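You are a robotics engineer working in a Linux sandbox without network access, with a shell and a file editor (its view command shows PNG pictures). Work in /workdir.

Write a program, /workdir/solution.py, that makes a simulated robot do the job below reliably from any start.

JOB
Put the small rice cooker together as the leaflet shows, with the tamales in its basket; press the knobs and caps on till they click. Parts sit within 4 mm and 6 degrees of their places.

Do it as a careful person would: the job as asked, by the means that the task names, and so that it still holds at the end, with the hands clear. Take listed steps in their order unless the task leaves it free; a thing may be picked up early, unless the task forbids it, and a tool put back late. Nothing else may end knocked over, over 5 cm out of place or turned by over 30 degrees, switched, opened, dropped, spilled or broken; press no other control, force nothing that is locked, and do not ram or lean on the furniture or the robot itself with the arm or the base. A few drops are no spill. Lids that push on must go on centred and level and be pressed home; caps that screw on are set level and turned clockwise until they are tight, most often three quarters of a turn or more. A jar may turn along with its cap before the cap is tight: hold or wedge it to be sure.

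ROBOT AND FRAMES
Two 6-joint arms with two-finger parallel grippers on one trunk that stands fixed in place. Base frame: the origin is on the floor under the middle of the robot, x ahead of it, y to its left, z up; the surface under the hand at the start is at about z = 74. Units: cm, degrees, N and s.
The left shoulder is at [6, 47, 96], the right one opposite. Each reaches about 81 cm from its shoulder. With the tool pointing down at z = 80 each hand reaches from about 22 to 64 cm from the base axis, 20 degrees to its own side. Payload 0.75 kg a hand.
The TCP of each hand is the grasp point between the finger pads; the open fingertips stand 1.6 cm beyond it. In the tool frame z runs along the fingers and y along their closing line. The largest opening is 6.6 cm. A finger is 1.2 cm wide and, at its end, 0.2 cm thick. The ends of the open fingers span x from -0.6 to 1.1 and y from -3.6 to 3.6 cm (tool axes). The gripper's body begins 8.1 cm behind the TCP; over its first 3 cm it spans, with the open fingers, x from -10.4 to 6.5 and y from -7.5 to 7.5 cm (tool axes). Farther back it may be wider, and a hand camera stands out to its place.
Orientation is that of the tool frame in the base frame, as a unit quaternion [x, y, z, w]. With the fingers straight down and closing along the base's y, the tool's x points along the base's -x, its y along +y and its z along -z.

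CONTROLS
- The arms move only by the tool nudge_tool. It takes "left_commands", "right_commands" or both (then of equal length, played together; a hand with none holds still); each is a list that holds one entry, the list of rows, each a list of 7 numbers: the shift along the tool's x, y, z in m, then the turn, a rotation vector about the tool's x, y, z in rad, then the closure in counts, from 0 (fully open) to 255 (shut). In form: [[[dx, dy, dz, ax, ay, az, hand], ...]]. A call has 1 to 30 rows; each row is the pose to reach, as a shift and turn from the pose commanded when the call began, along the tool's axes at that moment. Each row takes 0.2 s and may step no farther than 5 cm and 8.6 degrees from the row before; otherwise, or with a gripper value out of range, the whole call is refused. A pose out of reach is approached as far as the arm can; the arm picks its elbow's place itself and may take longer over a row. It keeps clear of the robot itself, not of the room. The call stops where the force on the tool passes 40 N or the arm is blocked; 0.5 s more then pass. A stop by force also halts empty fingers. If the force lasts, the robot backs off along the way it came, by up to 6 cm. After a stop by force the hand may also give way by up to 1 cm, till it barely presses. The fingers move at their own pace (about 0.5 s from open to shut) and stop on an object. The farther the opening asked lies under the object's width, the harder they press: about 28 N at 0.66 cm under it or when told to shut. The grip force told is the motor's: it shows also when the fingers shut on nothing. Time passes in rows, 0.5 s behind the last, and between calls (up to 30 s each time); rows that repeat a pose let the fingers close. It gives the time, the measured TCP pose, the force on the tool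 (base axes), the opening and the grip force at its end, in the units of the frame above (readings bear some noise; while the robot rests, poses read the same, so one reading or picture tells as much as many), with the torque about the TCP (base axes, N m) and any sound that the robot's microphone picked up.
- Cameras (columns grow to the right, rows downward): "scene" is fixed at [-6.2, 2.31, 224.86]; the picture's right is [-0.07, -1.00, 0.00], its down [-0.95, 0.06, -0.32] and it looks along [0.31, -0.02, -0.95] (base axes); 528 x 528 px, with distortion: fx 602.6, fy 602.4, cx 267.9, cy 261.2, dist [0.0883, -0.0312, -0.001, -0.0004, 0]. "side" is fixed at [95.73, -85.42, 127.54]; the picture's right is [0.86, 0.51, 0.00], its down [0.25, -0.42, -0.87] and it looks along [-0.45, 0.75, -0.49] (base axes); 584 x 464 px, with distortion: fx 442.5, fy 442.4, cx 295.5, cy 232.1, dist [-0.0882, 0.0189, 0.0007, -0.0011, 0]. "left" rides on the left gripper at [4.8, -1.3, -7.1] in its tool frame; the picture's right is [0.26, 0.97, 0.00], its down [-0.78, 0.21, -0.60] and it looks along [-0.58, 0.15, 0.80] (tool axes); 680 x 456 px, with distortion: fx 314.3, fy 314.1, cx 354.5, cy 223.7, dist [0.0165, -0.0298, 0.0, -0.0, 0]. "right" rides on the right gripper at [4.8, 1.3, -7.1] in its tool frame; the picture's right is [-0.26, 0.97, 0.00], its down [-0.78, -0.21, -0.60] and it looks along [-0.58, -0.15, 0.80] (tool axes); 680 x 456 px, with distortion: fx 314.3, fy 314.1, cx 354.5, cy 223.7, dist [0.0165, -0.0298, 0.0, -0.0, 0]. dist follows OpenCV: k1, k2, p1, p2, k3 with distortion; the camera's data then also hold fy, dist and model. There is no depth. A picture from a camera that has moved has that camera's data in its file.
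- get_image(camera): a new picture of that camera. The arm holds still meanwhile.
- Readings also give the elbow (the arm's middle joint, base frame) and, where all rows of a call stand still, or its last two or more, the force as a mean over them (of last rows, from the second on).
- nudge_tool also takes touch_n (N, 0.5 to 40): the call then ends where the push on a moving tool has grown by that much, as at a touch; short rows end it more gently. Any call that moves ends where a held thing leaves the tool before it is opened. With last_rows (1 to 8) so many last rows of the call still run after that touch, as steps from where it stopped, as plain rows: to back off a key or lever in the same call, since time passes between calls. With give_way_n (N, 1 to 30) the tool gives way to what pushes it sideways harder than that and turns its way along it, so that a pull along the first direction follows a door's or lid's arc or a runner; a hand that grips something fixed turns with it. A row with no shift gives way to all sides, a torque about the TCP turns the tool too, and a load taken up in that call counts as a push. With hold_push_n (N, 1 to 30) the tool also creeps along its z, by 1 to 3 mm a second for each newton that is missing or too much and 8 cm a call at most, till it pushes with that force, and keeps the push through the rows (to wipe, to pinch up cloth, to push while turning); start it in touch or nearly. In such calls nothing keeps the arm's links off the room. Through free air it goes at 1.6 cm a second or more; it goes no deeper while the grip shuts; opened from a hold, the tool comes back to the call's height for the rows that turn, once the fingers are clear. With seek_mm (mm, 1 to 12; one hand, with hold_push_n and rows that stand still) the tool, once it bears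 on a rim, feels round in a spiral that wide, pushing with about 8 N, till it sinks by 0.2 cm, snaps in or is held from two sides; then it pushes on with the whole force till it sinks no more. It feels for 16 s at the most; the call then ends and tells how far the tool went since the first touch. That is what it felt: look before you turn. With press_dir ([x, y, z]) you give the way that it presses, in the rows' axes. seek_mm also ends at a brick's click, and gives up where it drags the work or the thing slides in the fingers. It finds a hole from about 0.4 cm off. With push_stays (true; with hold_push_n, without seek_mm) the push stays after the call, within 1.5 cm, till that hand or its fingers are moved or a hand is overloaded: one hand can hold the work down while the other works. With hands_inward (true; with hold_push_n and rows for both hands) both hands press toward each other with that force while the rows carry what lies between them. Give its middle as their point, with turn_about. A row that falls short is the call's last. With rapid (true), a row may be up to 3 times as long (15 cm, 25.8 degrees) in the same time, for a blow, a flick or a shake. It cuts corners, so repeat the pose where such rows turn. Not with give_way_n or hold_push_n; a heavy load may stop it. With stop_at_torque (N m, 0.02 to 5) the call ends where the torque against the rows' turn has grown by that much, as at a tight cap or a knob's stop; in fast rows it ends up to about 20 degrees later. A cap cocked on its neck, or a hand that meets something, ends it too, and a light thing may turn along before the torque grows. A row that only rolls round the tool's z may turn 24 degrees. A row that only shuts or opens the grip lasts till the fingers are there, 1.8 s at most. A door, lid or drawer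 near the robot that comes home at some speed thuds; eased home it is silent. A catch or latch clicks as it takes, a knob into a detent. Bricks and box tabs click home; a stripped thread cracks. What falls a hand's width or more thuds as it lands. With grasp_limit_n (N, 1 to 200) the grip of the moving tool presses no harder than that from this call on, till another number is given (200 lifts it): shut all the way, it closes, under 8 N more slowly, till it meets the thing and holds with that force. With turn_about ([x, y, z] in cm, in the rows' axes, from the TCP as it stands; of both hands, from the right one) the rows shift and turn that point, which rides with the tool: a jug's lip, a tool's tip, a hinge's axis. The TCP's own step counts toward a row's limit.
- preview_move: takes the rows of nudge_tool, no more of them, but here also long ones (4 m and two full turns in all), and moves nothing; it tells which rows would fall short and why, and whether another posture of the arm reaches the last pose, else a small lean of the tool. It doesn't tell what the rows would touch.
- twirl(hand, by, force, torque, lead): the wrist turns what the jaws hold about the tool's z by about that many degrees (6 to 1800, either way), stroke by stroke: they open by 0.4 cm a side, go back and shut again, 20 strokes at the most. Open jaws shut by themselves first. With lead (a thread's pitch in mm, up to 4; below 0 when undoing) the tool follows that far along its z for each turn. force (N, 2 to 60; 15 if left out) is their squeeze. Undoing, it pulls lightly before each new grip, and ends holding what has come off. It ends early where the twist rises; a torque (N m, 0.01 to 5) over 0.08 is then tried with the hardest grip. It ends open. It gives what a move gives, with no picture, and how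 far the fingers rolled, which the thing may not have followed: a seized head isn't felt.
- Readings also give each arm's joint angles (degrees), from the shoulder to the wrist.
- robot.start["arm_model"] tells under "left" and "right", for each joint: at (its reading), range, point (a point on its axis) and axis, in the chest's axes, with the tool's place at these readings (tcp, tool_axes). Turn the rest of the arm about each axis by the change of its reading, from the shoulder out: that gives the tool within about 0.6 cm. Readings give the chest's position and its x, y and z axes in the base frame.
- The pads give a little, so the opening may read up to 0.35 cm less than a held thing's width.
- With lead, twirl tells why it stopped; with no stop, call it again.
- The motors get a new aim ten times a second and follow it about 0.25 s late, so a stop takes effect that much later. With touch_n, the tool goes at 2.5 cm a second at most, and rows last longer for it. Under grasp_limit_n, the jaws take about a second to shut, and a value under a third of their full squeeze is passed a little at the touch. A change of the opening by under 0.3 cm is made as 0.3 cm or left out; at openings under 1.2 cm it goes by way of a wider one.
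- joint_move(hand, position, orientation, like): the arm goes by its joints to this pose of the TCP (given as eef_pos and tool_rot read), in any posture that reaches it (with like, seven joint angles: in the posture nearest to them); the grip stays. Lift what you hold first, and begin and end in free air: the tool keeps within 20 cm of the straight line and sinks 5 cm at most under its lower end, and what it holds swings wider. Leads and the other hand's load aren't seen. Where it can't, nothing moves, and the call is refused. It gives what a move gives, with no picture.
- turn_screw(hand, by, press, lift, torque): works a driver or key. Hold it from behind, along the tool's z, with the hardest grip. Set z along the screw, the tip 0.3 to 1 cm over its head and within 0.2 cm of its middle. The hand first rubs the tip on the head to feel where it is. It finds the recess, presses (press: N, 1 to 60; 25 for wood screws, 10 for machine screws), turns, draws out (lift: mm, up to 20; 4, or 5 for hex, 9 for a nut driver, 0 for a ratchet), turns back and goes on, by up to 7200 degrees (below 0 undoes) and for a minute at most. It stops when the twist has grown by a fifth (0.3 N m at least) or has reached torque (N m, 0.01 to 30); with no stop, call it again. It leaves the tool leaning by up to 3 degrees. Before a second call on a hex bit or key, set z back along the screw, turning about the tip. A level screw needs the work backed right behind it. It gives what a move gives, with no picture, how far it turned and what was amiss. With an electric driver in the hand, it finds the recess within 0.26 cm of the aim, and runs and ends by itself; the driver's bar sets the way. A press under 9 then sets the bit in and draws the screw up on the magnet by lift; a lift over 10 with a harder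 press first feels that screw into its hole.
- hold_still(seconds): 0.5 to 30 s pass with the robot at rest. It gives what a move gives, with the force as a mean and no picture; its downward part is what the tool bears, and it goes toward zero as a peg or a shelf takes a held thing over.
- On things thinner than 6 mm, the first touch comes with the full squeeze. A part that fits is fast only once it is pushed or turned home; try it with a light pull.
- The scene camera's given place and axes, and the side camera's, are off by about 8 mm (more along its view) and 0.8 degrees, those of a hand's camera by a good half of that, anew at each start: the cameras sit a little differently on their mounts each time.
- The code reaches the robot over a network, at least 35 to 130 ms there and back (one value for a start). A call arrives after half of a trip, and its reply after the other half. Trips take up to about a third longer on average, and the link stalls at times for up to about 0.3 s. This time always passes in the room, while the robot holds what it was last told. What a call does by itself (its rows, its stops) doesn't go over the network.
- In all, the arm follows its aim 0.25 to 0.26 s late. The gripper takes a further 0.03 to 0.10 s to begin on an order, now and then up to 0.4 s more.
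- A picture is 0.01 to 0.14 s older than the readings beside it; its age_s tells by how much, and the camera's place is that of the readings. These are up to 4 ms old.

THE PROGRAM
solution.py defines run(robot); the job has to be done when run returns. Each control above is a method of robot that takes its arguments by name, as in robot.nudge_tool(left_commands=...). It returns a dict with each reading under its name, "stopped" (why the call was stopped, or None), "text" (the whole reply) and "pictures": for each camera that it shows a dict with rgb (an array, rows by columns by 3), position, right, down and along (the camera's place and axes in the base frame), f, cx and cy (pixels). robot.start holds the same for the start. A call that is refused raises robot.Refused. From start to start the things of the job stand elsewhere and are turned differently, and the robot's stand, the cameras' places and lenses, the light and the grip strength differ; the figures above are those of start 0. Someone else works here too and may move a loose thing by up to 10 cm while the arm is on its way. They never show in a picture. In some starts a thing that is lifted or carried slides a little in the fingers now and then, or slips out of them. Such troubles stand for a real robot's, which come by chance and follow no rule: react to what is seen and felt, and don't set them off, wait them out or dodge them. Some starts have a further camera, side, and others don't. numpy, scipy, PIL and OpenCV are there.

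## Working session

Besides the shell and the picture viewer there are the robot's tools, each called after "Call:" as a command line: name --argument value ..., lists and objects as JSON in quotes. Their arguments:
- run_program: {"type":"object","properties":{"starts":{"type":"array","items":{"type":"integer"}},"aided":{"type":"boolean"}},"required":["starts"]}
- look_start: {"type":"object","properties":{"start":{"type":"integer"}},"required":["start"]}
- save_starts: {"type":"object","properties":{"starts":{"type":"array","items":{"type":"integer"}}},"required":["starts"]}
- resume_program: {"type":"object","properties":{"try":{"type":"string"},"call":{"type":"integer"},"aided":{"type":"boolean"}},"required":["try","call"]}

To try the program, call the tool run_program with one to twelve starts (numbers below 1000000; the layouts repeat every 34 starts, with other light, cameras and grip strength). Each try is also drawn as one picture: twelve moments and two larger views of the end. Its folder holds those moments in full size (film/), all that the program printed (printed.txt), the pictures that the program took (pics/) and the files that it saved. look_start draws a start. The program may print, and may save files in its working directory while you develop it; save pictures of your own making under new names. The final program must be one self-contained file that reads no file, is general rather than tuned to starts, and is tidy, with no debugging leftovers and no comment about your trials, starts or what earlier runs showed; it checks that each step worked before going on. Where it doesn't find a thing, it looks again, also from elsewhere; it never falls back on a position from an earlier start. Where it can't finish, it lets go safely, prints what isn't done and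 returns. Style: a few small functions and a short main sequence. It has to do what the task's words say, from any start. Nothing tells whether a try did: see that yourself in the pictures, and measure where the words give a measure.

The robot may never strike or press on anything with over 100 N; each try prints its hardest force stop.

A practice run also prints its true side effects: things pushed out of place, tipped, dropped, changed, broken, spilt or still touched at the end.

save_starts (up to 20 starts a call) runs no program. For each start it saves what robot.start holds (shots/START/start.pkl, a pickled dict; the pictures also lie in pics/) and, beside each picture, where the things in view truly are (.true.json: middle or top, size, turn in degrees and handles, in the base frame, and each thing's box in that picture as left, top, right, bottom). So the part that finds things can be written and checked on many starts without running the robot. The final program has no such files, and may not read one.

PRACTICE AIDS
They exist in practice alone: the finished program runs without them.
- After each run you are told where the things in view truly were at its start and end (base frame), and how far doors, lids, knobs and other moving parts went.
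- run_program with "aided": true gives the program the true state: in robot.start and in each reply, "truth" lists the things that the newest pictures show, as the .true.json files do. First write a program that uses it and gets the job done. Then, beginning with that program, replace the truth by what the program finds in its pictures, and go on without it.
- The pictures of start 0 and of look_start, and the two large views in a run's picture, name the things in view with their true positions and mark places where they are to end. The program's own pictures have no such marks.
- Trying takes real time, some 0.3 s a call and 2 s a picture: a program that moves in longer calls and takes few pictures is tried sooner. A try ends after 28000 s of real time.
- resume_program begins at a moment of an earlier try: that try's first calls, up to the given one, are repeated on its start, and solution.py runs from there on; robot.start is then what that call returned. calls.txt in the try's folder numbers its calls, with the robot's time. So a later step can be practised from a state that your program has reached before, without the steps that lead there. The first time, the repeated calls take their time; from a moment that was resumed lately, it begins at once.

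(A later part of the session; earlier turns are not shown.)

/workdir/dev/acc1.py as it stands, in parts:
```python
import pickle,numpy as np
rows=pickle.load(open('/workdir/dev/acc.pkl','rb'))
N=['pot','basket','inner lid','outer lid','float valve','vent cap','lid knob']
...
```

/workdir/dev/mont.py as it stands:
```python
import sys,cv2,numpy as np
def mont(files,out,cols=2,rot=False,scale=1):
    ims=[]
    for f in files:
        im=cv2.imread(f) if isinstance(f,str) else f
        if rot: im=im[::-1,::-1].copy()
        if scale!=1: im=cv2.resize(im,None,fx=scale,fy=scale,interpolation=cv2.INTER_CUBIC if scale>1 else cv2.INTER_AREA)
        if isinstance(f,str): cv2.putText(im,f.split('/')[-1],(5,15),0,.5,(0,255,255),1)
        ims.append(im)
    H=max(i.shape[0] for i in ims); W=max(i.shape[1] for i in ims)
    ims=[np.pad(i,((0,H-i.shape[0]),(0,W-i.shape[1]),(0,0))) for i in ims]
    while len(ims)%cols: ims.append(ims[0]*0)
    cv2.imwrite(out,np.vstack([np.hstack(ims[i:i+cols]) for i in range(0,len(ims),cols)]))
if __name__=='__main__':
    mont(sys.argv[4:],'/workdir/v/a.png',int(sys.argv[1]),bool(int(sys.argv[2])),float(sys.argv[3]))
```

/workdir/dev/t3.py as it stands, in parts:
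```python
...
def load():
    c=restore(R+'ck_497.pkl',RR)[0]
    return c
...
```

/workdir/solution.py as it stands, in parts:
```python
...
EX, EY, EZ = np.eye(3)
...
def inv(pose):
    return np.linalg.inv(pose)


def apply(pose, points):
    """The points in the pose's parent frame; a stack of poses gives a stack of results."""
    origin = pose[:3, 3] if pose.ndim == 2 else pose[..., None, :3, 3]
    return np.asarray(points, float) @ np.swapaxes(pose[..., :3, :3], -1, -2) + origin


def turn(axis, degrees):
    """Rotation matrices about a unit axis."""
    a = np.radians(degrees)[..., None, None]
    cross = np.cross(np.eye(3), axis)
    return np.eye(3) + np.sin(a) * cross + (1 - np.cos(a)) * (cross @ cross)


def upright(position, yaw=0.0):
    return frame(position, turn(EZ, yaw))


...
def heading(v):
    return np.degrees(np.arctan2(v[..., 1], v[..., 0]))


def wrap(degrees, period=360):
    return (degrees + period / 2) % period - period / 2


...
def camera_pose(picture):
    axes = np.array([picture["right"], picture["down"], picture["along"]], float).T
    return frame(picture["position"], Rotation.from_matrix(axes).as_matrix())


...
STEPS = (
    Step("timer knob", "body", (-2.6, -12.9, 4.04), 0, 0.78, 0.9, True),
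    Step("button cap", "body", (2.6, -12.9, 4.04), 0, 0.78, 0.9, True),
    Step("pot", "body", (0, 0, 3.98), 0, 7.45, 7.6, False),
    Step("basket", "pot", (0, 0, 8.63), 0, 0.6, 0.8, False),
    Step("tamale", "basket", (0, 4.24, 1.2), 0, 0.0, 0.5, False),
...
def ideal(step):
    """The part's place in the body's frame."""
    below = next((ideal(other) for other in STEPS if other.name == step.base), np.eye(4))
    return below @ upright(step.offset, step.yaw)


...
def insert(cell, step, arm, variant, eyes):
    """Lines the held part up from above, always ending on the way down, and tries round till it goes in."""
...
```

```bash
cd /workdir; cat > dev/t8.py <<'E'
import sys; sys.path.insert(0,'/workdir')
from solution import *
# body; pot; basket; tamales; inner; outer; valve; cup; holder; paddle; knob; vent; timer; button
D={
1126:"54.3 8.5 -94|56.8 8.2|56.8 8.1 -94|61.1 7.8 -92,52.7 8.6 -94,56.9 8.2 -93|56.9 8.1|57.0 8.2 -94|57.3 13.7|49.1 17.9|47.9 -0.5|47.9 -0.4 132|56.9 8.1|56.6 2.7|44.3 11.6|44.0 6.4",
1127:"46.6 -1.6 -92|49.3 -1.9|49.3 -1.9 -92|53.4 -2.0 -92,49.3 -1.9 88,45.2 -1.8 -92|49.4 -2.0|49.4 -2.0 -93|49.7 3.6|41.2 7.8|40.5 -10.8|40.5 -10.8 136|49.4 -2.0|49.0 -7.5|36.5 1.2|36.3 -4.0",
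1128:"45.2 1.9 -49|47.3 3.7|47.3 3.6 -50|47.3 3.6 -49,44.1 0.8 131,50.4 6.1 -50|47.4 3.5|47.4 3.6 -50|43.8 7.8|34.9 5.2|47.0 -9.1|47.0 -9.2 -4|47.4 3.5|50.9 -0.6|35.8 -2.9|39.2 -6.8",
1129:"41.4 -2.8 -90|44.2 -3.1|44.0 -3.0 -91|44.0 -3.2 89,39.8 -2.8 -90,48.4 -3.1 -90|44.1 -3.1|44.1 -3.1 -91|44.2 2.4|35.7 6.4|35.7 -12.2|35.7 -12.1 138|44.1 -3.1|44.0 -8.6|31.2 -0.3|31.2 -5.5",
1130:"48.0 -1.3 -92|50.6 -1.6|50.6 -1.6 -91|54.9 -1.7 88,46.5 -1.4 -93,50.7 -1.6 -92|50.6 -1.7|50.7 -1.6 -92|50.9 3.9|42.6 8.0|42.0 -10.5|42.1 -10.5 135|50.6 -1.7|50.4 -7.1|37.9 1.5|37.7 -3.7",
1131:"48.6 -0.4 -88|51.3 -0.3|51.3 -0.4 -87|47.0 -0.5 -88,51.2 -0.4 -87|51.4 -0.5|51.4 -0.4 -88|51.2 5.0|42.7 8.5|43.2 -9.9|43.1 -9.9 -40|51.4 -0.5|51.5 -5.9|38.4 1.7|38.5 -3.5",
1132:"45.9 4.7 -84|48.7 4.9|48.6 4.9 -84|44.3 4.5 -84,52.8 5.2 -84,48.5 4.9 -84|48.5 4.8|48.5 4.8 -85|48.0 10.2|39.2 13.3|41.1 -5.4|41.0 -5.4 -36|48.5 4.8|49.1 -0.7|35.5 6.2|36.0 1.0",
1133:"48.5 -0.1 -88|51.1 0.0|51.2 0.0 -88|55.4 0.1 -87,51.1 -0.2 -88,47.1 -0.2 -87|51.2 -0.2|51.2 -0.1 -89|51.0 5.3|42.5 9.0|43.1 -9.8|43.2 -9.9 140|51.2 -0.2|51.3 -5.6|38.2 2.0|38.4 -3.2",
1134:"49.4 6.2 -103|51.8 5.6|51.8 5.5 -101|52.0 5.5 78,56.1 4.6 79,47.8 6.3 -101|51.9 5.4|51.9 5.4 -103|53.2 10.7|45.7 16.4|41.8 -1.7|41.8 -1.6 127|51.9 5.4|50.7 0.1|40.0 10.8|38.9 5.7",
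1135:"50.8 6.5 -74|53.3 7.3|53.3 7.2 -74|53.2 7.3 107,49.3 6.1 107|53.4 7.0|53.3 7.1 -74|51.7 12.3|42.7 13.7|48.0 -4.2|48.1 -4.2 155|53.4 7.0|54.9 1.8|40.3 6.0|41.7 1.0",
1136:"48.2 -2.0 -92|50.9 -2.3|50.8 -2.2 -90|50.8 -2.2 -90,46.6 -2.2 -89,55.0 -2.2 -89|50.7 -2.3|50.7 -2.3 -93|50.9 3.2|42.9 7.4|42.1 -11.3|42.1 -11.4 137|50.7 -2.3|50.5 -7.8|38.1 0.8|37.9 -4.4",
1137:"44.9 -4.2 -88|47.6 -4.3|47.5 -4.2 91|43.4 -4.1 -88,51.7 -3.9 -89,47.6 -4.1 92|47.5 -4.2|47.5 -4.1 -89|47.3 1.4|38.9 4.9|39.3 -13.9|39.3 -13.8 143|47.5 -4.2|47.6 -9.6|34.6 -2.0|34.8 -7.2"}
N=["pot","basket","tamale","inner lid","outer lid","float valve","drip cup","paddle holder","paddle","lid knob","vent cap","timer knob","button cap"]
for s,t in D.items():
    P=t.split('|'); x,y,w=map(float,P[0].split()); worst=[]
    best=None
    for dw in np.arange(-.5,.51,.1):
        B=upright(np.array([x,y,0])+turn(EZ,w+dw)@[.15,2.7,0],w+dw); E=[]
        for n,p in zip(N,P[1:]):
            for q in p.split(','):
                v=list(map(float,q.split())); I=[B@ideal(st) for st in STEPS if st.name==n]
                i=min(I,key=lambda i:np.linalg.norm(i[:2,3]-v[:2])); E.append((np.linalg.norm(i[:2,3]-v[:2]),abs(wrap(v[2]-heading(i[:3,0]),180)) if len(v)>2 else 0,n))
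        c=sum(e[0]**2 for e in E if e[2] in('timer knob','button cap','drip cup','paddle holder'))
        if best is None or c<best[0]: best=(c,E)
    E=best[1]; a=max(E); b=max(E,key=lambda e:e[1]); print(s,'worst %.1f mm (%s), %.1f deg (%s)'%(10*a[0],a[2],b[1],b[2]))
E
python dev/t8.py; ls runs/041_start1131/film runs/041_start1135/film
```

```text
1126 worst 2.0 mm (basket), 2.2 deg (paddle)
1127 worst 2.1 mm (float valve), 0.9 deg (outer lid)
1128 worst 2.6 mm (tamale), 2.4 deg (paddle)
1129 worst 2.6 mm (tamale), 0.8 deg (tamale)
1130 worst 1.9 mm (lid knob), 1.1 deg (tamale)
1131 worst 1.7 mm (pot), 1.3 deg (basket)
1132 worst 2.0 mm (paddle), 0.6 deg (outer lid)
1133 worst 1.9 mm (pot), 1.1 deg (tamale)
1134 worst 2.4 mm (pot), 1.6 deg (paddle)
1135 worst 3.0 mm (tamale), 0.8 deg (paddle)
1136 worst 2.5 mm (tamale), 3.2 deg (tamale)
1137 worst 3.0 mm (tamale), 3.6 deg (paddle)
runs/041_start1131/film:
00_0s.png
01_50s.png
02_104s.png
03_158s.png
04_242s.png
05_337s.png
06_474s.png
07_556s.png
08_664s.png
09_754s.png
10_873s.png
11_1011s.png

runs/041_start1135/film:
00_0s.png
01_35s.png
02_102s.png
03_159s.png
04_237s.png
05_316s.png
06_443s.png
07_553s.png
08_638s.png
09_711s.png
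10_814s.png
11_903s.png
```

View /workdir/runs/041_start1131/film.png

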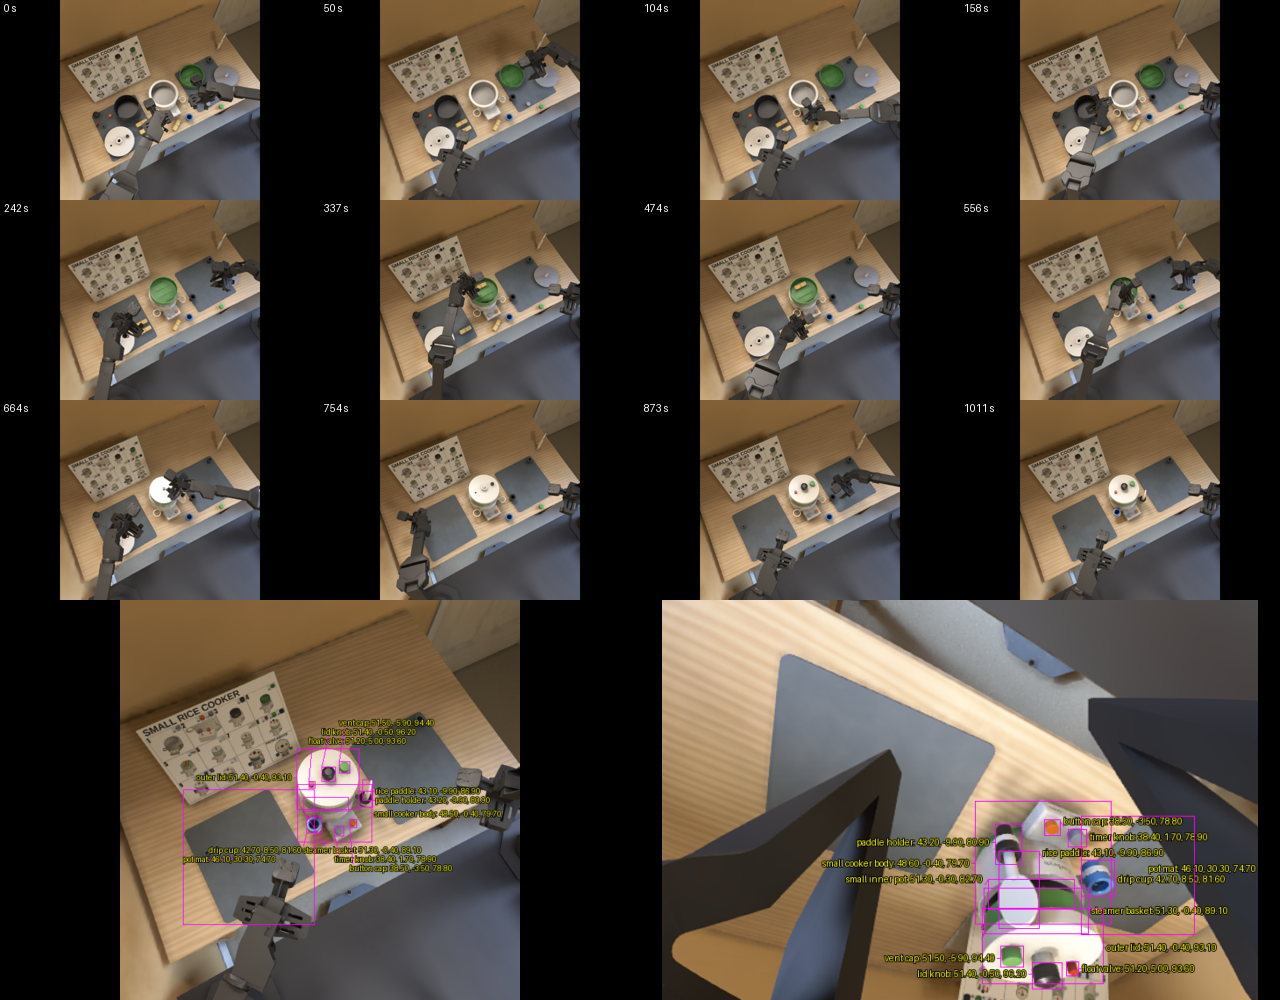

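```bash
cd /workdir; for s in 1131 1135; do ls runs/041_start$s | tr '\n' ' '; echo; done; awk '{print $4}' runs/041_start11*/calls.txt | sort | uniq -c; awk 'NF>4' runs/041_start11*/calls.txt | head; cat > dev/t9.py <<'E'
import sys,glob,json,cv2,numpy as np
sys.path.insert(0,'/workdir'); sys.path.insert(0,'/workdir/dev')
from solution import *
from mont import mont
out=[]
for s,(x,y,w) in {1131:(51.3,-.4,-87),1135:(53.3,7.2,-74)}.items():
    B=upright((x,y,89.5),w); rows=[]
    for f in sorted(glob.glob('/workdir/runs/041_start%d/pics/*.json'%s)):
        if 'scene' in f or 'side' in f: continue
        d=json.load(open(f)); P=camera_pose(d); l=apply(inv(P),B[:3,3])
        if l[2]<8: continue
        px=(l[:2]/l[2]*d['f']+[d['cx'],d['cy']]).astype(int)
        if not(100<px[0]<580 and 60<px[1]<400): continue
        im=cv2.imread(f[:-4]+'png'); r=int(7*d['f']/l[2]); c=np.float32(im[max(0,px[1]-r):px[1]+r,max(0,px[0]-r):px[0]+r])
        green=np.mean((c[...,1]>1.15*c[...,2])&(c[...,1]>1.15*c[...,0]))
        rows.append((f,green,px))
    g=[r for r in rows if r[1]>0.3][-8:]
    print(s,[(r[0][-14:],round(r[1],2)) for r in g])
    for f,_,px in g:
        im=cv2.imread(f[:-4]+'png'); out.append(cv2.putText(im[max(0,px[1]-150):px[1]+150,max(0,px[0]-170):px[0]+170][::-1,::-1].copy(),'%d %s'%(s,f[-14:-5]),(5,15),0,.5,(0,255,255),1))
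mont(out,'/workdir/v/a.png',4)
E
python dev/t9.py
```

```text
calls.txt film film.png pics printed.txt solution.py 
calls.txt film film.png pics printed.txt solution.py 
   2525 get_image
   4494 nudge_tool
1131 [('463_right.json', np.float64(0.31)), ('/472_left.json', np.float64(0.34)), ('/475_left.json', np.float64(0.34)), ('/497_left.json', np.float64(0.38)), ('/499_left.json', np.float64(0.41)), ('/511_left.json', np.float64(0.31)), ('/517_left.json', np.float64(0.36)), ('/519_left.json', np.float64(0.38))]
1135 [('361_right.json', np.float64(0.47)), ('/364_left.json', np.float64(0.3)), ('365_right.json', np.float64(0.46)), ('/368_left.json', np.float64(0.38)), ('369_right.json', np.float64(0.54)), ('/387_left.json', np.float64(0.31)), ('/390_left.json', np.float64(0.3)), ('/408_left.json', np.float64(0.42))]
```

View /workdir/v/a.png

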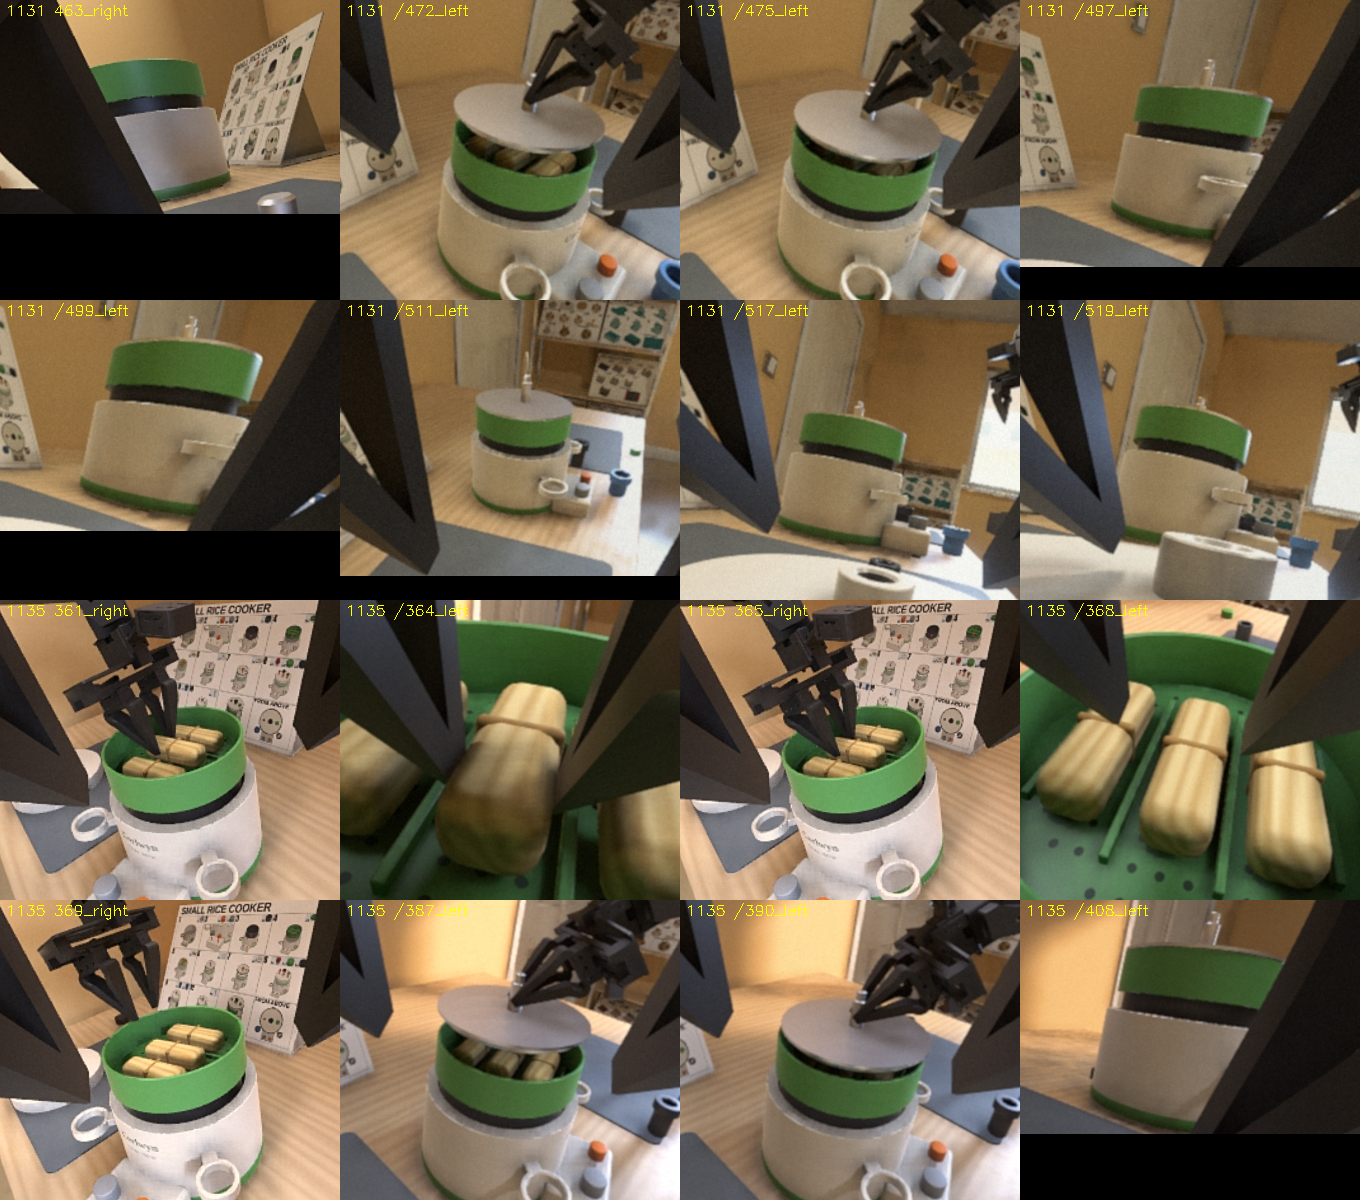

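Call:
run_program --starts '[1138,1139,1140,1141,1142,1143,1144,1145,1146,1147,1148]' --aided false

```text
start 1138: the program ran to its end; ended at 915 s after 591 calls; force stops 0; side effects: none; picture: runs/042_start1138/film.png
truly, at the start (base frame, cm): small cooker body middle [53.9, 2.5, 79.7], turned -84.0 degrees; small inner pot middle [58.4, 26.5, 79.1], turned -91.0 degrees; steamer basket middle [67.5, -29.8, 76.9], turned 60.0 degrees; tamale middle [36.3, 22.6, 75.5], turned -86.0 degrees; tamale middle [41.2, 23.2, 75.5], turned -91.0 degrees; tamale middle [46.3, 23.1, 75.5], turned -91.0 degrees; inner lid middle [41.0, -37.1, 77.0], turned -164.0 degrees; outer lid middle [38.6, 44.6, 76.3], turned 6.0 degrees; float valve middle [65.9, 52.0, 75.3], turned -88.0 degrees; drip cup middle [34.5, 6.4, 76.4], turned -122.0 degrees; paddle holder middle [36.3, -6.8, 77.0], turned 68.0 degrees; rice paddle middle [74.5, -47.1, 82.5], turned 164.0 degrees; lid knob middle [58.8, 48.8, 75.5], turned 103.0 degrees; vent cap middle [66.1, -53.4, 74.8], turned -37.0 degrees; timer knob middle [33.5, -13.0, 74.9], turned -154.0 degrees; button cap middle [66.6, 38.9, 75.2], turned -166.0 degrees
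truly, at the end (base frame, cm): small cooker body middle [48.0, 3.7, 79.7], turned -56.0 degrees; small inner pot middle [50.3, 5.2, 82.7], turned -148.0 degrees; steamer basket middle [50.4, 5.2, 89.1], turned 123.0 degrees; tamale middle [53.9, 7.5, 89.0], turned -57.0 degrees; tamale middle [46.8, 2.8, 89.0], turned -56.0 degrees; tamale middle [50.2, 5.2, 89.0], turned -56.0 degrees; inner lid middle [50.3, 5.1, 93.5], turned -50.0 degrees; outer lid middle [50.2, 5.1, 93.1], turned -57.0 degrees; float valve middle [47.2, 9.7, 93.6], turned -135.0 degrees; drip cup middle [38.1, 8.1, 81.6], turned -178.0 degrees; paddle holder middle [48.5, -7.4, 80.9], turned 14.0 degrees; rice paddle middle [48.5, -7.3, 86.9], turned 172.0 degrees; lid knob middle [50.3, 5.1, 96.2], turned -58.0 degrees; vent cap middle [53.2, 0.5, 94.4], turned -43.0 degrees; timer knob middle [38.2, 0.0, 78.9], turned 146.0 degrees; button cap middle [41.1, -4.3, 78.8], turned -133.0 degrees
The rice cooker is put together.

start 1139: the program ran to its end; ended at 920 s after 585 calls; force stops 0; side effects: none; picture: runs/042_start1139/film.png
truly, at the start (base frame, cm): small cooker body middle [50.4, 9.3, 79.7], turned 91.0 degrees; small inner pot middle [57.3, 31.5, 79.1], turned -89.0 degrees; steamer basket middle [55.2, -16.2, 76.9], turned -90.0 degrees; tamale middle [35.1, 27.7, 75.5], turned -89.0 degrees; tamale middle [40.2, 27.8, 75.5], turned -89.0 degrees; tamale middle [45.3, 27.8, 75.5], turned -89.0 degrees; inner lid middle [36.1, -36.5, 77.0], turned 179.0 degrees; outer lid middle [41.7, 44.7, 76.4], turned -89.0 degrees; float valve middle [59.4, 41.4, 75.7], turned -150.0 degrees; drip cup middle [29.9, -16.6, 76.6], turned 128.0 degrees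; paddle holder middle [31.6, 17.3, 77.0], turned 131.0 degrees; rice paddle middle [70.3, -38.3, 82.5], turned 146.0 degrees; lid knob middle [60.8, 55.1, 75.4], turned 133.0 degrees; vent cap middle [52.3, -47.5, 74.8], turned -27.0 degrees; timer knob middle [32.2, 9.9, 74.9], turned -119.0 degrees; button cap middle [54.9, 44.3, 75.2], turned -89.0 degrees
truly, at the end (base frame, cm): small cooker body middle [45.5, 5.2, 79.7], turned -12.0 degrees; small inner pot middle [46.2, 7.8, 82.7], turned -100.0 degrees; steamer basket middle [46.2, 7.7, 89.1], turned -13.0 degrees; tamale middle [47.1, 11.6, 89.0], turned -13.0 degrees; tamale middle [45.2, 3.4, 89.0], turned -13.0 degrees; tamale middle [46.0, 7.6, 89.0], turned -13.0 degrees; inner lid middle [46.3, 7.7, 93.5], turned -62.0 degrees; outer lid middle [46.2, 7.7, 93.1], turned -12.0 degrees; float valve middle [40.8, 8.8, 93.6], turned -160.0 degrees; drip cup middle [35.3, 1.6, 81.6], turned -32.0 degrees; paddle holder middle [53.5, -2.5, 80.9], turned 149.0 degrees; rice paddle middle [53.5, -2.6, 86.9], turned -145.0 degrees; lid knob middle [46.3, 7.7, 96.2], turned 1.0 degrees; vent cap middle [51.6, 6.6, 94.4], turned 140.0 degrees; timer knob middle [40.9, -4.3, 78.9], turned -121.0 degrees; button cap middle [46.0, -5.4, 78.8], turned -100.0 degrees
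The rice cooker is put together.

start 1140: the program ran to its end; ended at 769 s after 558 calls; force stops 0; side effects: none; picture: runs/042_start1140/film.png
truly, at the start (base frame, cm): small cooker body middle [47.4, 8.1, 79.7], turned -90.0 degrees; small inner pot middle [55.4, 32.0, 79.1], turned -90.0 degrees; steamer basket middle [56.9, -18.5, 76.9], turned -172.0 degrees; tamale middle [30.3, 22.2, 75.4], turned -122.0 degrees; tamale middle [32.2, 31.1, 75.5], turned 163.0 degrees; tamale middle [43.2, 30.2, 75.5], turned -91.0 degrees; inner lid middle [37.6, -29.7, 77.0], turned -90.0 degrees; outer lid middle [40.0, 45.4, 76.4], turned -90.0 degrees; float valve middle [66.4, 47.7, 75.3], turned -164.0 degrees; drip cup middle [33.7, -11.7, 76.8], turned 60.0 degrees; paddle holder middle [41.2, -8.8, 77.4], turned 77.0 degrees; rice paddle middle [71.9, -40.3, 82.5], turned 51.0 degrees; lid knob middle [59.6, 55.5, 75.4], turned 128.0 degrees; vent cap middle [76.3, -33.1, 74.8], turned 117.0 degrees; timer knob middle [31.3, 14.0, 74.9], turned -160.0 degrees; button cap middle [28.0, 42.0, 74.8], turned 1.0 degrees
truly, at the end (base frame, cm): small cooker body middle [47.4, 8.1, 79.7], turned -90.0 degrees; small inner pot middle [49.9, 7.8, 82.7], turned 177.0 degrees; steamer basket middle [50.1, 7.8, 89.1], turned -90.0 degrees; tamale middle [54.3, 7.5, 89.0], turned -90.0 degrees; tamale middle [50.0, 7.6, 89.0], turned -90.0 degrees; tamale middle [45.9, 7.8, 89.0], turned -90.0 degrees; inner lid middle [50.0, 7.8, 93.5], turned -149.0 degrees; outer lid middle [50.0, 7.8, 93.1], turned -90.0 degrees; float valve middle [50.0, 13.4, 93.6], turned -174.0 degrees; drip cup middle [41.7, 17.3, 81.6], turned 40.0 degrees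; paddle holder middle [41.7, -1.4, 80.9], turned -13.0 degrees; rice paddle middle [41.7, -1.5, 86.9], turned 138.0 degrees; lid knob middle [50.0, 7.8, 96.2], turned 38.0 degrees; vent cap middle [50.0, 2.3, 94.4], turned 147.0 degrees; timer knob middle [37.2, 10.6, 78.9], turned 111.0 degrees; button cap middle [37.2, 5.4, 78.8], turned 111.0 degrees
The rice cooker is put together.

start 1141: the program ran to its end; ended at 785 s after 516 calls; force stops 0; side effects: none; picture: runs/042_start1141/film.png
truly, at the start (base frame, cm): small cooker body middle [47.7, -0.7, 79.7], turned -88.0 degrees; small inner pot middle [54.8, 23.6, 79.1], turned -87.0 degrees; steamer basket middle [62.7, -24.8, 76.9], turned 169.0 degrees; tamale middle [29.7, 19.2, 75.4], turned 95.0 degrees; tamale middle [37.8, 19.3, 75.5], turned -87.0 degrees; tamale middle [42.9, 19.5, 75.5], turned -87.0 degrees; inner lid middle [39.2, -42.4, 77.0], turned 86.0 degrees; outer lid middle [38.8, 36.2, 76.4], turned -87.0 degrees; float valve middle [60.1, 44.9, 75.7], turned -56.0 degrees; drip cup middle [34.3, -23.4, 76.8], turned 2.0 degrees; paddle holder middle [30.5, -3.6, 77.0], turned -12.0 degrees; rice paddle middle [55.5, -44.1, 82.9], turned 41.0 degrees; lid knob middle [51.8, 35.6, 75.5], turned 152.0 degrees; vent cap middle [53.7, -53.8, 74.8], turned -57.0 degrees; timer knob middle [31.0, -12.4, 74.9], turned 30.0 degrees; button cap middle [65.1, 41.9, 74.8], turned -160.0 degrees
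truly, at the end (base frame, cm): small cooker body middle [47.7, -0.8, 79.7], turned -87.0 degrees; small inner pot middle [50.4, -0.7, 82.7], turned -173.0 degrees; steamer basket middle [50.3, -0.7, 89.1], turned -88.0 degrees; tamale middle [54.5, -0.6, 89.0], turned 93.0 degrees; tamale middle [46.1, -0.9, 89.0], turned -88.0 degrees; tamale middle [50.3, -0.8, 89.0], turned -88.0 degrees; inner lid middle [50.3, -0.9, 93.5], turned 69.0 degrees; outer lid middle [50.3, -0.8, 93.1], turned -88.0 degrees; float valve middle [50.2, 4.7, 93.6], turned -139.0 degrees; drip cup middle [41.6, 8.2, 81.6], turned -110.0 degrees; paddle holder middle [42.4, -10.4, 80.9], turned -97.0 degrees; rice paddle middle [42.4, -10.4, 86.9], turned -40.0 degrees; lid knob middle [50.3, -0.9, 96.2], turned 64.0 degrees; vent cap middle [50.5, -6.3, 94.4], turned -133.0 degrees; timer knob middle [37.4, 1.2, 78.9], turned -55.0 degrees; button cap middle [37.6, -4.0, 78.8], turned 122.0 degrees
The rice cooker is put together.

start 1142: the program ran to its end; ended at 867 s after 571 calls; force stops 0; side effects: none; picture: runs/042_start1142/film.png
truly, at the start (base frame, cm): small cooker body middle [46.4, -1.6, 79.7], turned -94.0 degrees; small inner pot middle [55.4, 22.0, 79.1], turned -90.0 degrees; steamer basket middle [61.3, -29.9, 76.9], turned 179.0 degrees; tamale middle [31.6, 16.5, 75.5], turned 132.0 degrees; tamale middle [38.2, 18.5, 75.5], turned -90.0 degrees; tamale middle [43.3, 18.5, 75.5], turned -90.0 degrees; inner lid middle [41.7, -48.8, 77.0], turned -98.0 degrees; outer lid middle [36.4, 43.3, 76.3], turned 30.0 degrees; float valve middle [37.3, 24.8, 75.7], turned -18.0 degrees; drip cup middle [32.7, -24.5, 76.8], turned -54.0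 degrees; paddle holder middle [40.4, -28.2, 77.4], turned 6.0 degrees; rice paddle middle [66.2, -54.1, 82.5], turned 139.0 degrees; lid knob middle [60.9, 49.6, 75.1], turned -44.0 degrees; vent cap middle [56.1, -43.8, 75.2], turned 92.0 degrees; timer knob middle [28.0, -35.1, 74.9], turned 109.0 degrees; button cap middle [63.8, 10.0, 74.8], turned 106.0 degrees
truly, at the end (base frame, cm): small cooker body middle [46.4, -1.6, 79.7], turned -94.0 degrees; small inner pot middle [49.2, -1.8, 82.7], turned 174.0 degrees; steamer basket middle [49.2, -1.9, 89.1], turned -94.0 degrees; tamale middle [49.2, -2.0, 89.0], turned 87.0 degrees; tamale middle [45.1, -1.7, 89.0], turned -93.0 degrees; tamale middle [53.5, -2.2, 89.0], turned -94.0 degrees; inner lid middle [49.2, -2.1, 93.5], turned -131.0 degrees; outer lid middle [49.1, -2.1, 93.1], turned -93.0 degrees; float valve middle [49.5, 3.5, 93.6], turned -113.0 degrees; drip cup middle [41.4, 8.1, 81.6], turned 2.0 degrees; paddle holder middle [40.0, -10.5, 80.9], turned -89.0 degrees; rice paddle middle [40.0, -10.4, 86.9], turned -46.0 degrees; lid knob middle [49.2, -2.1, 96.2], turned -140.0 degrees; vent cap middle [48.8, -7.5, 94.4], turned 109.0 degrees; timer knob middle [36.4, 1.6, 78.9], turned 15.0 degrees; button cap middle [36.1, -3.6, 78.8], turned 131.0 degrees
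The rice cooker is put together.

start 1143: the program ran to its end; ended at 970 s after 635 calls; force stops 0; side effects: none; picture: runs/042_start1143/film.png
truly, at the start (base frame, cm): small cooker body middle [47.0, -0.8, 79.7], turned -90.0 degrees; small inner pot middle [55.9, 22.2, 79.1], turned -91.0 degrees; steamer basket middle [56.1, -28.0, 76.9], turned -91.0 degrees; tamale middle [33.5, 19.3, 75.5], turned -91.0 degrees; tamale middle [38.6, 19.2, 75.5], turned -91.0 degrees; tamale middle [43.7, 19.1, 75.5], turned -91.0 degrees; inner lid middle [40.2, -41.3, 77.0], turned -91.0 degrees; outer lid middle [37.6, 45.4, 76.3], turned -141.0 degrees; float valve middle [54.5, 48.0, 75.3], turned -13.0 degrees; drip cup middle [30.9, -26.5, 76.7], turned 127.0 degrees; paddle holder middle [53.1, -42.9, 77.4], turned 112.0 degrees; rice paddle middle [41.7, -27.8, 82.9], turned 29.0 degrees; lid knob middle [56.9, 54.4, 75.1], turned -75.0 degrees; vent cap middle [64.8, -49.7, 75.1], turned 83.0 degrees; timer knob middle [30.1, 1.9, 74.9], turned -162.0 degrees; button cap middle [41.0, 28.0, 75.2], turned -10.0 degrees
truly, at the end (base frame, cm): small cooker body middle [46.9, -0.7, 79.7], turned -91.0 degrees; small inner pot middle [49.9, -0.8, 82.7], turned 179.0 degrees; steamer basket middle [49.7, -0.8, 89.1], turned -90.0 degrees; tamale middle [49.7, -0.7, 89.0], turned -90.0 degrees; tamale middle [53.8, -0.9, 89.0], turned 91.0 degrees; tamale middle [45.6, -0.8, 89.0], turned -89.0 degrees; inner lid middle [49.6, -0.9, 93.5], turned -120.0 degrees; outer lid middle [49.7, -0.8, 93.1], turned -91.0 degrees; float valve middle [49.8, 4.7, 93.6], turned -94.0 degrees; drip cup middle [41.3, 8.4, 81.6], turned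 -136.0 degrees; paddle holder middle [41.1, -10.0, 80.9], turned 22.0 degrees; rice paddle middle [41.1, -10.0, 86.9], turned -43.0 degrees; lid knob middle [49.6, -0.9, 96.2], turned 125.0 degrees; vent cap middle [49.6, -6.3, 94.4], turned 115.0 degrees; timer knob middle [36.8, 1.8, 78.9], turned 108.0 degrees; button cap middle [36.7, -3.4, 78.8], turned -104.0 degrees
The rice cooker is put together.

start 1144: the program ran to its end; ended at 870 s after 598 calls; force stops 0; side effects: none; picture: runs/042_start1144/film.png
truly, at the start (base frame, cm): small cooker body middle [53.6, -0.9, 79.7], turned -85.0 degrees; small inner pot middle [59.5, 23.8, 79.1], turned -87.0 degrees; steamer basket middle [67.6, -26.7, 76.9], turned -74.0 degrees; tamale middle [35.2, 9.6, 75.1], turned 88.0 degrees; tamale middle [42.5, 19.5, 75.5], turned -87.0 degrees; tamale middle [47.6, 19.7, 75.5], turned -87.0 degrees; inner lid middle [42.7, -49.0, 77.0], turned -139.0 degrees; outer lid middle [43.5, 36.4, 76.4], turned -87.0 degrees; float valve middle [55.8, 45.7, 75.7], turned -59.0 degrees; drip cup middle [34.7, -20.3, 76.6], turned -141.0 degrees; paddle holder middle [42.1, -18.9, 77.4], turned 74.0 degrees; rice paddle middle [53.3, -23.9, 82.9], turned -75.0 degrees; lid knob middle [64.2, 50.5, 75.1], turned -101.0 degrees; vent cap middle [58.8, -51.2, 74.8], turned 160.0 degrees; timer knob middle [36.4, -11.9, 74.9], turned -58.0 degrees; button cap middle [59.1, 41.1, 75.2], turned 56.0 degrees
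truly, at the end (base frame, cm): small cooker body middle [46.4, 2.6, 79.7], turned -56.0 degrees; small inner pot middle [48.8, 4.2, 82.7], turned -143.0 degrees; steamer basket middle [48.8, 4.1, 89.1], turned -56.0 degrees; tamale middle [48.6, 4.0, 89.0], turned 124.0 degrees; tamale middle [52.0, 6.3, 89.0], turned -58.0 degrees; tamale middle [45.2, 1.8, 89.0], turned -55.0 degrees; inner lid middle [48.8, 3.9, 93.5], turned -15.0 degrees; outer lid middle [48.8, 4.0, 93.1], turned -56.0 degrees; float valve middle [45.8, 8.6, 93.6], turned -115.0 degrees; drip cup middle [36.5, 6.8, 81.6], turned -115.0 degrees; paddle holder middle [47.0, -8.5, 80.9], turned 29.0 degrees; rice paddle middle [46.9, -8.5, 86.9], turned -8.0 degrees; lid knob middle [48.8, 3.9, 96.2], turned -159.0 degrees; vent cap middle [51.9, -0.6, 94.4], turned 119.0 degrees; timer knob middle [36.6, -1.2, 78.9], turned -110.0 degrees; button cap middle [39.6, -5.5, 78.8], turned 87.0 degrees
The rice cooker is put together.

start 1145: the program ran to its end; ended at 839 s after 543 calls; force stops 0; side effects: none; picture: runs/042_start1145/film.png
truly, at the start (base frame, cm): small cooker body middle [47.5, -1.4, 79.7], turned -88.0 degrees; small inner pot middle [54.9, 22.5, 79.1], turned -89.0 degrees; steamer basket middle [72.0, -27.4, 76.7], turned 1.0 degrees; tamale middle [28.8, 6.4, 75.1], turned -86.0 degrees; tamale middle [37.8, 18.6, 75.5], turned -89.0 degrees; tamale middle [42.9, 18.7, 75.5], turned -89.0 degrees; inner lid middle [41.0, -40.0, 77.0], turned -95.0 degrees; outer lid middle [39.2, 35.6, 76.4], turned -89.0 degrees; float valve middle [60.9, 52.2, 75.3], turned -149.0 degrees; drip cup middle [44.6, -18.3, 76.8], turned 12.0 degrees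; paddle holder middle [54.4, -45.2, 77.4], turned -59.0 degrees; rice paddle middle [57.1, -35.9, 82.9], turned -179.0 degrees; lid knob middle [60.8, 36.3, 75.5], turned -120.0 degrees; vent cap middle [63.8, -49.8, 75.2], turned 25.0 degrees; timer knob middle [28.1, -28.4, 74.9], turned -71.0 degrees; button cap middle [54.9, 42.0, 75.2], turned -46.0 degrees
truly, at the end (base frame, cm): small cooker body middle [47.5, -1.4, 79.7], turned -88.0 degrees; small inner pot middle [50.1, -1.6, 82.7], turned 180.0 degrees; steamer basket middle [50.1, -1.5, 89.1], turned 92.0 degrees; tamale middle [54.2, -1.2, 89.0], turned -89.0 degrees; tamale middle [45.7, -1.5, 89.0], turned -88.0 degrees; tamale middle [50.0, -1.5, 89.0], turned -88.0 degrees; inner lid middle [50.2, -1.5, 93.5], turned -144.0 degrees; outer lid middle [50.2, -1.4, 93.1], turned -89.0 degrees; float valve middle [50.1, 4.1, 93.6], turned 123.0 degrees; drip cup middle [41.4, 7.6, 81.6], turned -74.0 degrees; paddle holder middle [42.0, -11.2, 80.9], turned -148.0 degrees; rice paddle middle [42.0, -11.2, 86.9], turned -40.0 degrees; lid knob middle [50.2, -1.5, 96.2], turned 150.0 degrees; vent cap middle [50.3, -6.9, 94.4], turned 76.0 degrees; timer knob middle [37.2, 0.7, 78.9], turned -161.0 degrees; button cap middle [37.3, -4.5, 78.8], turned -135.0 degrees
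The rice cooker is put together.

start 1146: the program ran to its end; ended at 761 s after 496 calls; force stops 0; side effects: none; picture: runs/042_start1146/film.png
truly, at the start (base frame, cm): small cooker body middle [53.0, 4.9, 79.7], turned -89.0 degrees; small inner pot middle [60.4, 27.0, 79.1], turned -90.0 degrees; steamer basket middle [71.8, -19.9, 76.9], turned -111.0 degrees; tamale middle [35.4, 17.9, 75.4], turned 61.0 degrees; tamale middle [43.2, 23.5, 75.5], turned -90.0 degrees; tamale middle [48.3, 23.5, 75.5], turned -90.0 degrees; inner lid middle [52.7, -45.3, 76.9], turned -95.0 degrees; outer lid middle [45.0, 40.4, 76.4], turned -90.0 degrees; float valve middle [64.9, 52.1, 75.3], turned -100.0 degrees; drip cup middle [35.4, -7.4, 76.4], turned 94.0 degrees; paddle holder middle [34.8, 5.4, 77.0], turned 64.0 degrees; rice paddle middle [45.9, -16.9, 82.9], turned 143.0 degrees; lid knob middle [61.0, 46.7, 75.5], turned 93.0 degrees; vent cap middle [44.3, -31.9, 75.2], turned -142.0 degrees; timer knob middle [55.5, -14.7, 75.3], turned 86.0 degrees; button cap middle [45.9, 56.3, 74.8], turned 46.0 degrees
truly, at the end (base frame, cm): small cooker body middle [52.9, 4.9, 79.7], turned -89.0 degrees; small inner pot middle [55.6, 5.0, 82.7], turned -177.0 degrees; steamer basket middle [55.5, 4.9, 89.1], turned -89.0 degrees; tamale middle [59.8, 5.0, 89.0], turned 90.0 degrees; tamale middle [51.5, 4.8, 89.0], turned -89.0 degrees; tamale middle [55.6, 4.9, 89.0], turned -88.0 degrees; inner lid middle [55.5, 4.7, 93.5], turned -120.0 degrees; outer lid middle [55.5, 4.8, 93.1], turned -90.0 degrees; float valve middle [55.5, 10.2, 93.6], turned 172.0 degrees; drip cup middle [47.1, 13.8, 81.6], turned 56.0 degrees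; paddle holder middle [47.4, -4.6, 80.9], turned -24.0 degrees; rice paddle middle [47.4, -4.6, 86.9], turned 140.0 degrees; lid knob middle [55.5, 4.7, 96.2], turned 3.0 degrees; vent cap middle [55.6, -0.7, 94.4], turned 169.0 degrees; timer knob middle [42.7, 7.1, 78.9], turned 17.0 degrees; button cap middle [42.8, 1.9, 78.8], turned -44.0 degrees
The rice cooker is put together.

start 1147: the program ran to its end; ended at 969 s after 631 calls; force stops 0; side effects: none; picture: runs/042_start1147/film.png
truly, at the start (base frame, cm): small cooker body middle [47.8, -3.1, 79.7], turned -90.0 degrees; small inner pot middle [54.7, 23.4, 79.1], turned -91.0 degrees; steamer basket middle [55.4, -28.3, 76.9], turned -87.0 degrees; tamale middle [54.1, 35.4, 75.5], turned -12.0 degrees; tamale middle [37.5, 20.1, 75.5], turned -91.0 degrees; tamale middle [42.6, 20.0, 75.5], turned -91.0 degrees; inner lid middle [36.8, -45.8, 77.0], turned 8.0 degrees; outer lid middle [39.4, 37.0, 76.4], turned -91.0 degrees; float valve middle [55.4, 39.0, 75.2], turned -111.0 degrees; drip cup middle [32.8, -25.8, 76.8], turned -63.0 degrees; paddle holder middle [40.1, -28.9, 77.4], turned -73.0 degrees; rice paddle middle [69.1, -13.3, 82.5], turned 17.0 degrees; lid knob middle [59.4, 41.9, 75.5], turned -91.0 degrees; vent cap middle [63.8, -51.1, 75.1], turned -44.0 degrees; timer knob middle [30.8, -10.4, 74.9], turned 125.0 degrees; button cap middle [68.0, 48.3, 74.8], turned 174.0 degrees
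truly, at the end (base frame, cm): small cooker body middle [47.8, -3.1, 79.7], turned -90.0 degrees; small inner pot middle [50.5, -3.1, 82.7], turned 178.0 degrees; steamer basket middle [50.6, -3.2, 89.1], turned -90.0 degrees; tamale middle [54.6, -3.1, 89.0], turned -90.0 degrees; tamale middle [50.6, -3.1, 89.0], turned -90.0 degrees; tamale middle [46.2, -3.3, 89.0], turned -90.0 degrees; inner lid middle [50.5, -3.2, 93.5], turned 87.0 degrees; outer lid middle [50.5, -3.3, 93.1], turned -90.0 degrees; float valve middle [50.4, 2.2, 93.6], turned 38.0 degrees; drip cup middle [42.0, 6.0, 81.6], turned -22.0 degrees; paddle holder middle [42.0, -12.5, 80.9], turned -164.0 degrees; rice paddle middle [41.9, -12.5, 86.9], turned -42.0 degrees; lid knob middle [50.5, -3.2, 96.2], turned 179.0 degrees; vent cap middle [50.5, -8.8, 94.4], turned -61.0 degrees; timer knob middle [37.6, -0.6, 78.9], turned 35.0 degrees; button cap middle [37.6, -5.8, 78.8], turned 113.0 degrees
The rice cooker is put together.

start 1148: the program ran to its end; ended at 796 s after 517 calls; force stops 0; side effects: none; picture: runs/042_start1148/film.png
truly, at the start (base frame, cm): small cooker body middle [46.9, -3.3, 79.7], turned -87.0 degrees; small inner pot middle [55.4, 22.0, 79.1], turned -90.0 degrees; steamer basket middle [58.5, -35.6, 76.9], turned 61.0 degrees; tamale middle [30.8, 5.6, 75.1], turned 85.0 degrees; tamale middle [36.4, 20.7, 75.5], turned -104.0 degrees; tamale middle [62.1, 36.4, 75.5], turned -97.0 degrees; inner lid middle [34.4, -48.5, 77.0], turned 164.0 degrees; outer lid middle [40.0, 35.4, 76.4], turned -90.0 degrees; float valve middle [51.4, 42.9, 75.7], turned 136.0 degrees; drip cup middle [39.8, -33.5, 76.8], turned -57.0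 degrees; paddle holder middle [44.3, -26.6, 77.4], turned -166.0 degrees; rice paddle middle [51.5, -59.3, 74.9], turned -26.0 degrees; lid knob middle [54.2, 54.6, 75.1], turned -158.0 degrees; vent cap middle [67.3, -12.0, 74.8], turned 48.0 degrees; timer knob middle [30.1, -10.9, 74.9], turned -79.0 degrees; button cap middle [27.9, 33.1, 74.8], turned -72.0 degrees
truly, at the end (base frame, cm): small cooker body middle [46.6, -3.3, 79.7], turned -89.0 degrees; small inner pot middle [49.4, -3.4, 82.7], turned 178.0 degrees; steamer basket middle [49.2, -3.4, 89.1], turned 91.0 degrees; tamale middle [53.5, -3.3, 89.0], turned 91.0 degrees; tamale middle [44.9, -3.5, 89.0], turned -90.0 degrees; inner lid middle [49.2, -3.5, 93.5], turned -104.0 degrees; outer lid middle [49.2, -3.4, 93.1], turned -90.0 degrees; float valve middle [49.3, 2.1, 93.6], turned 65.0 degrees; drip cup middle [40.7, 5.7, 81.6], turned -6.0 degrees; paddle holder middle [41.2, -12.9, 80.9], turned 105.0 degrees; rice paddle middle [41.3, -12.9, 86.9], turned 140.0 degrees; lid knob middle [49.2, -3.5, 96.2], turned 44.0 degrees; vent cap middle [49.2, -8.9, 94.4], turned 8.0 degrees; timer knob middle [36.4, -1.1, 78.9], turned -167.0 degrees; button cap middle [36.5, -6.3, 78.8], turned -132.0 degrees; pot mat middle [47.4, 29.0, 74.7], turned -90.0 degrees
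The rice cooker is put together.
```

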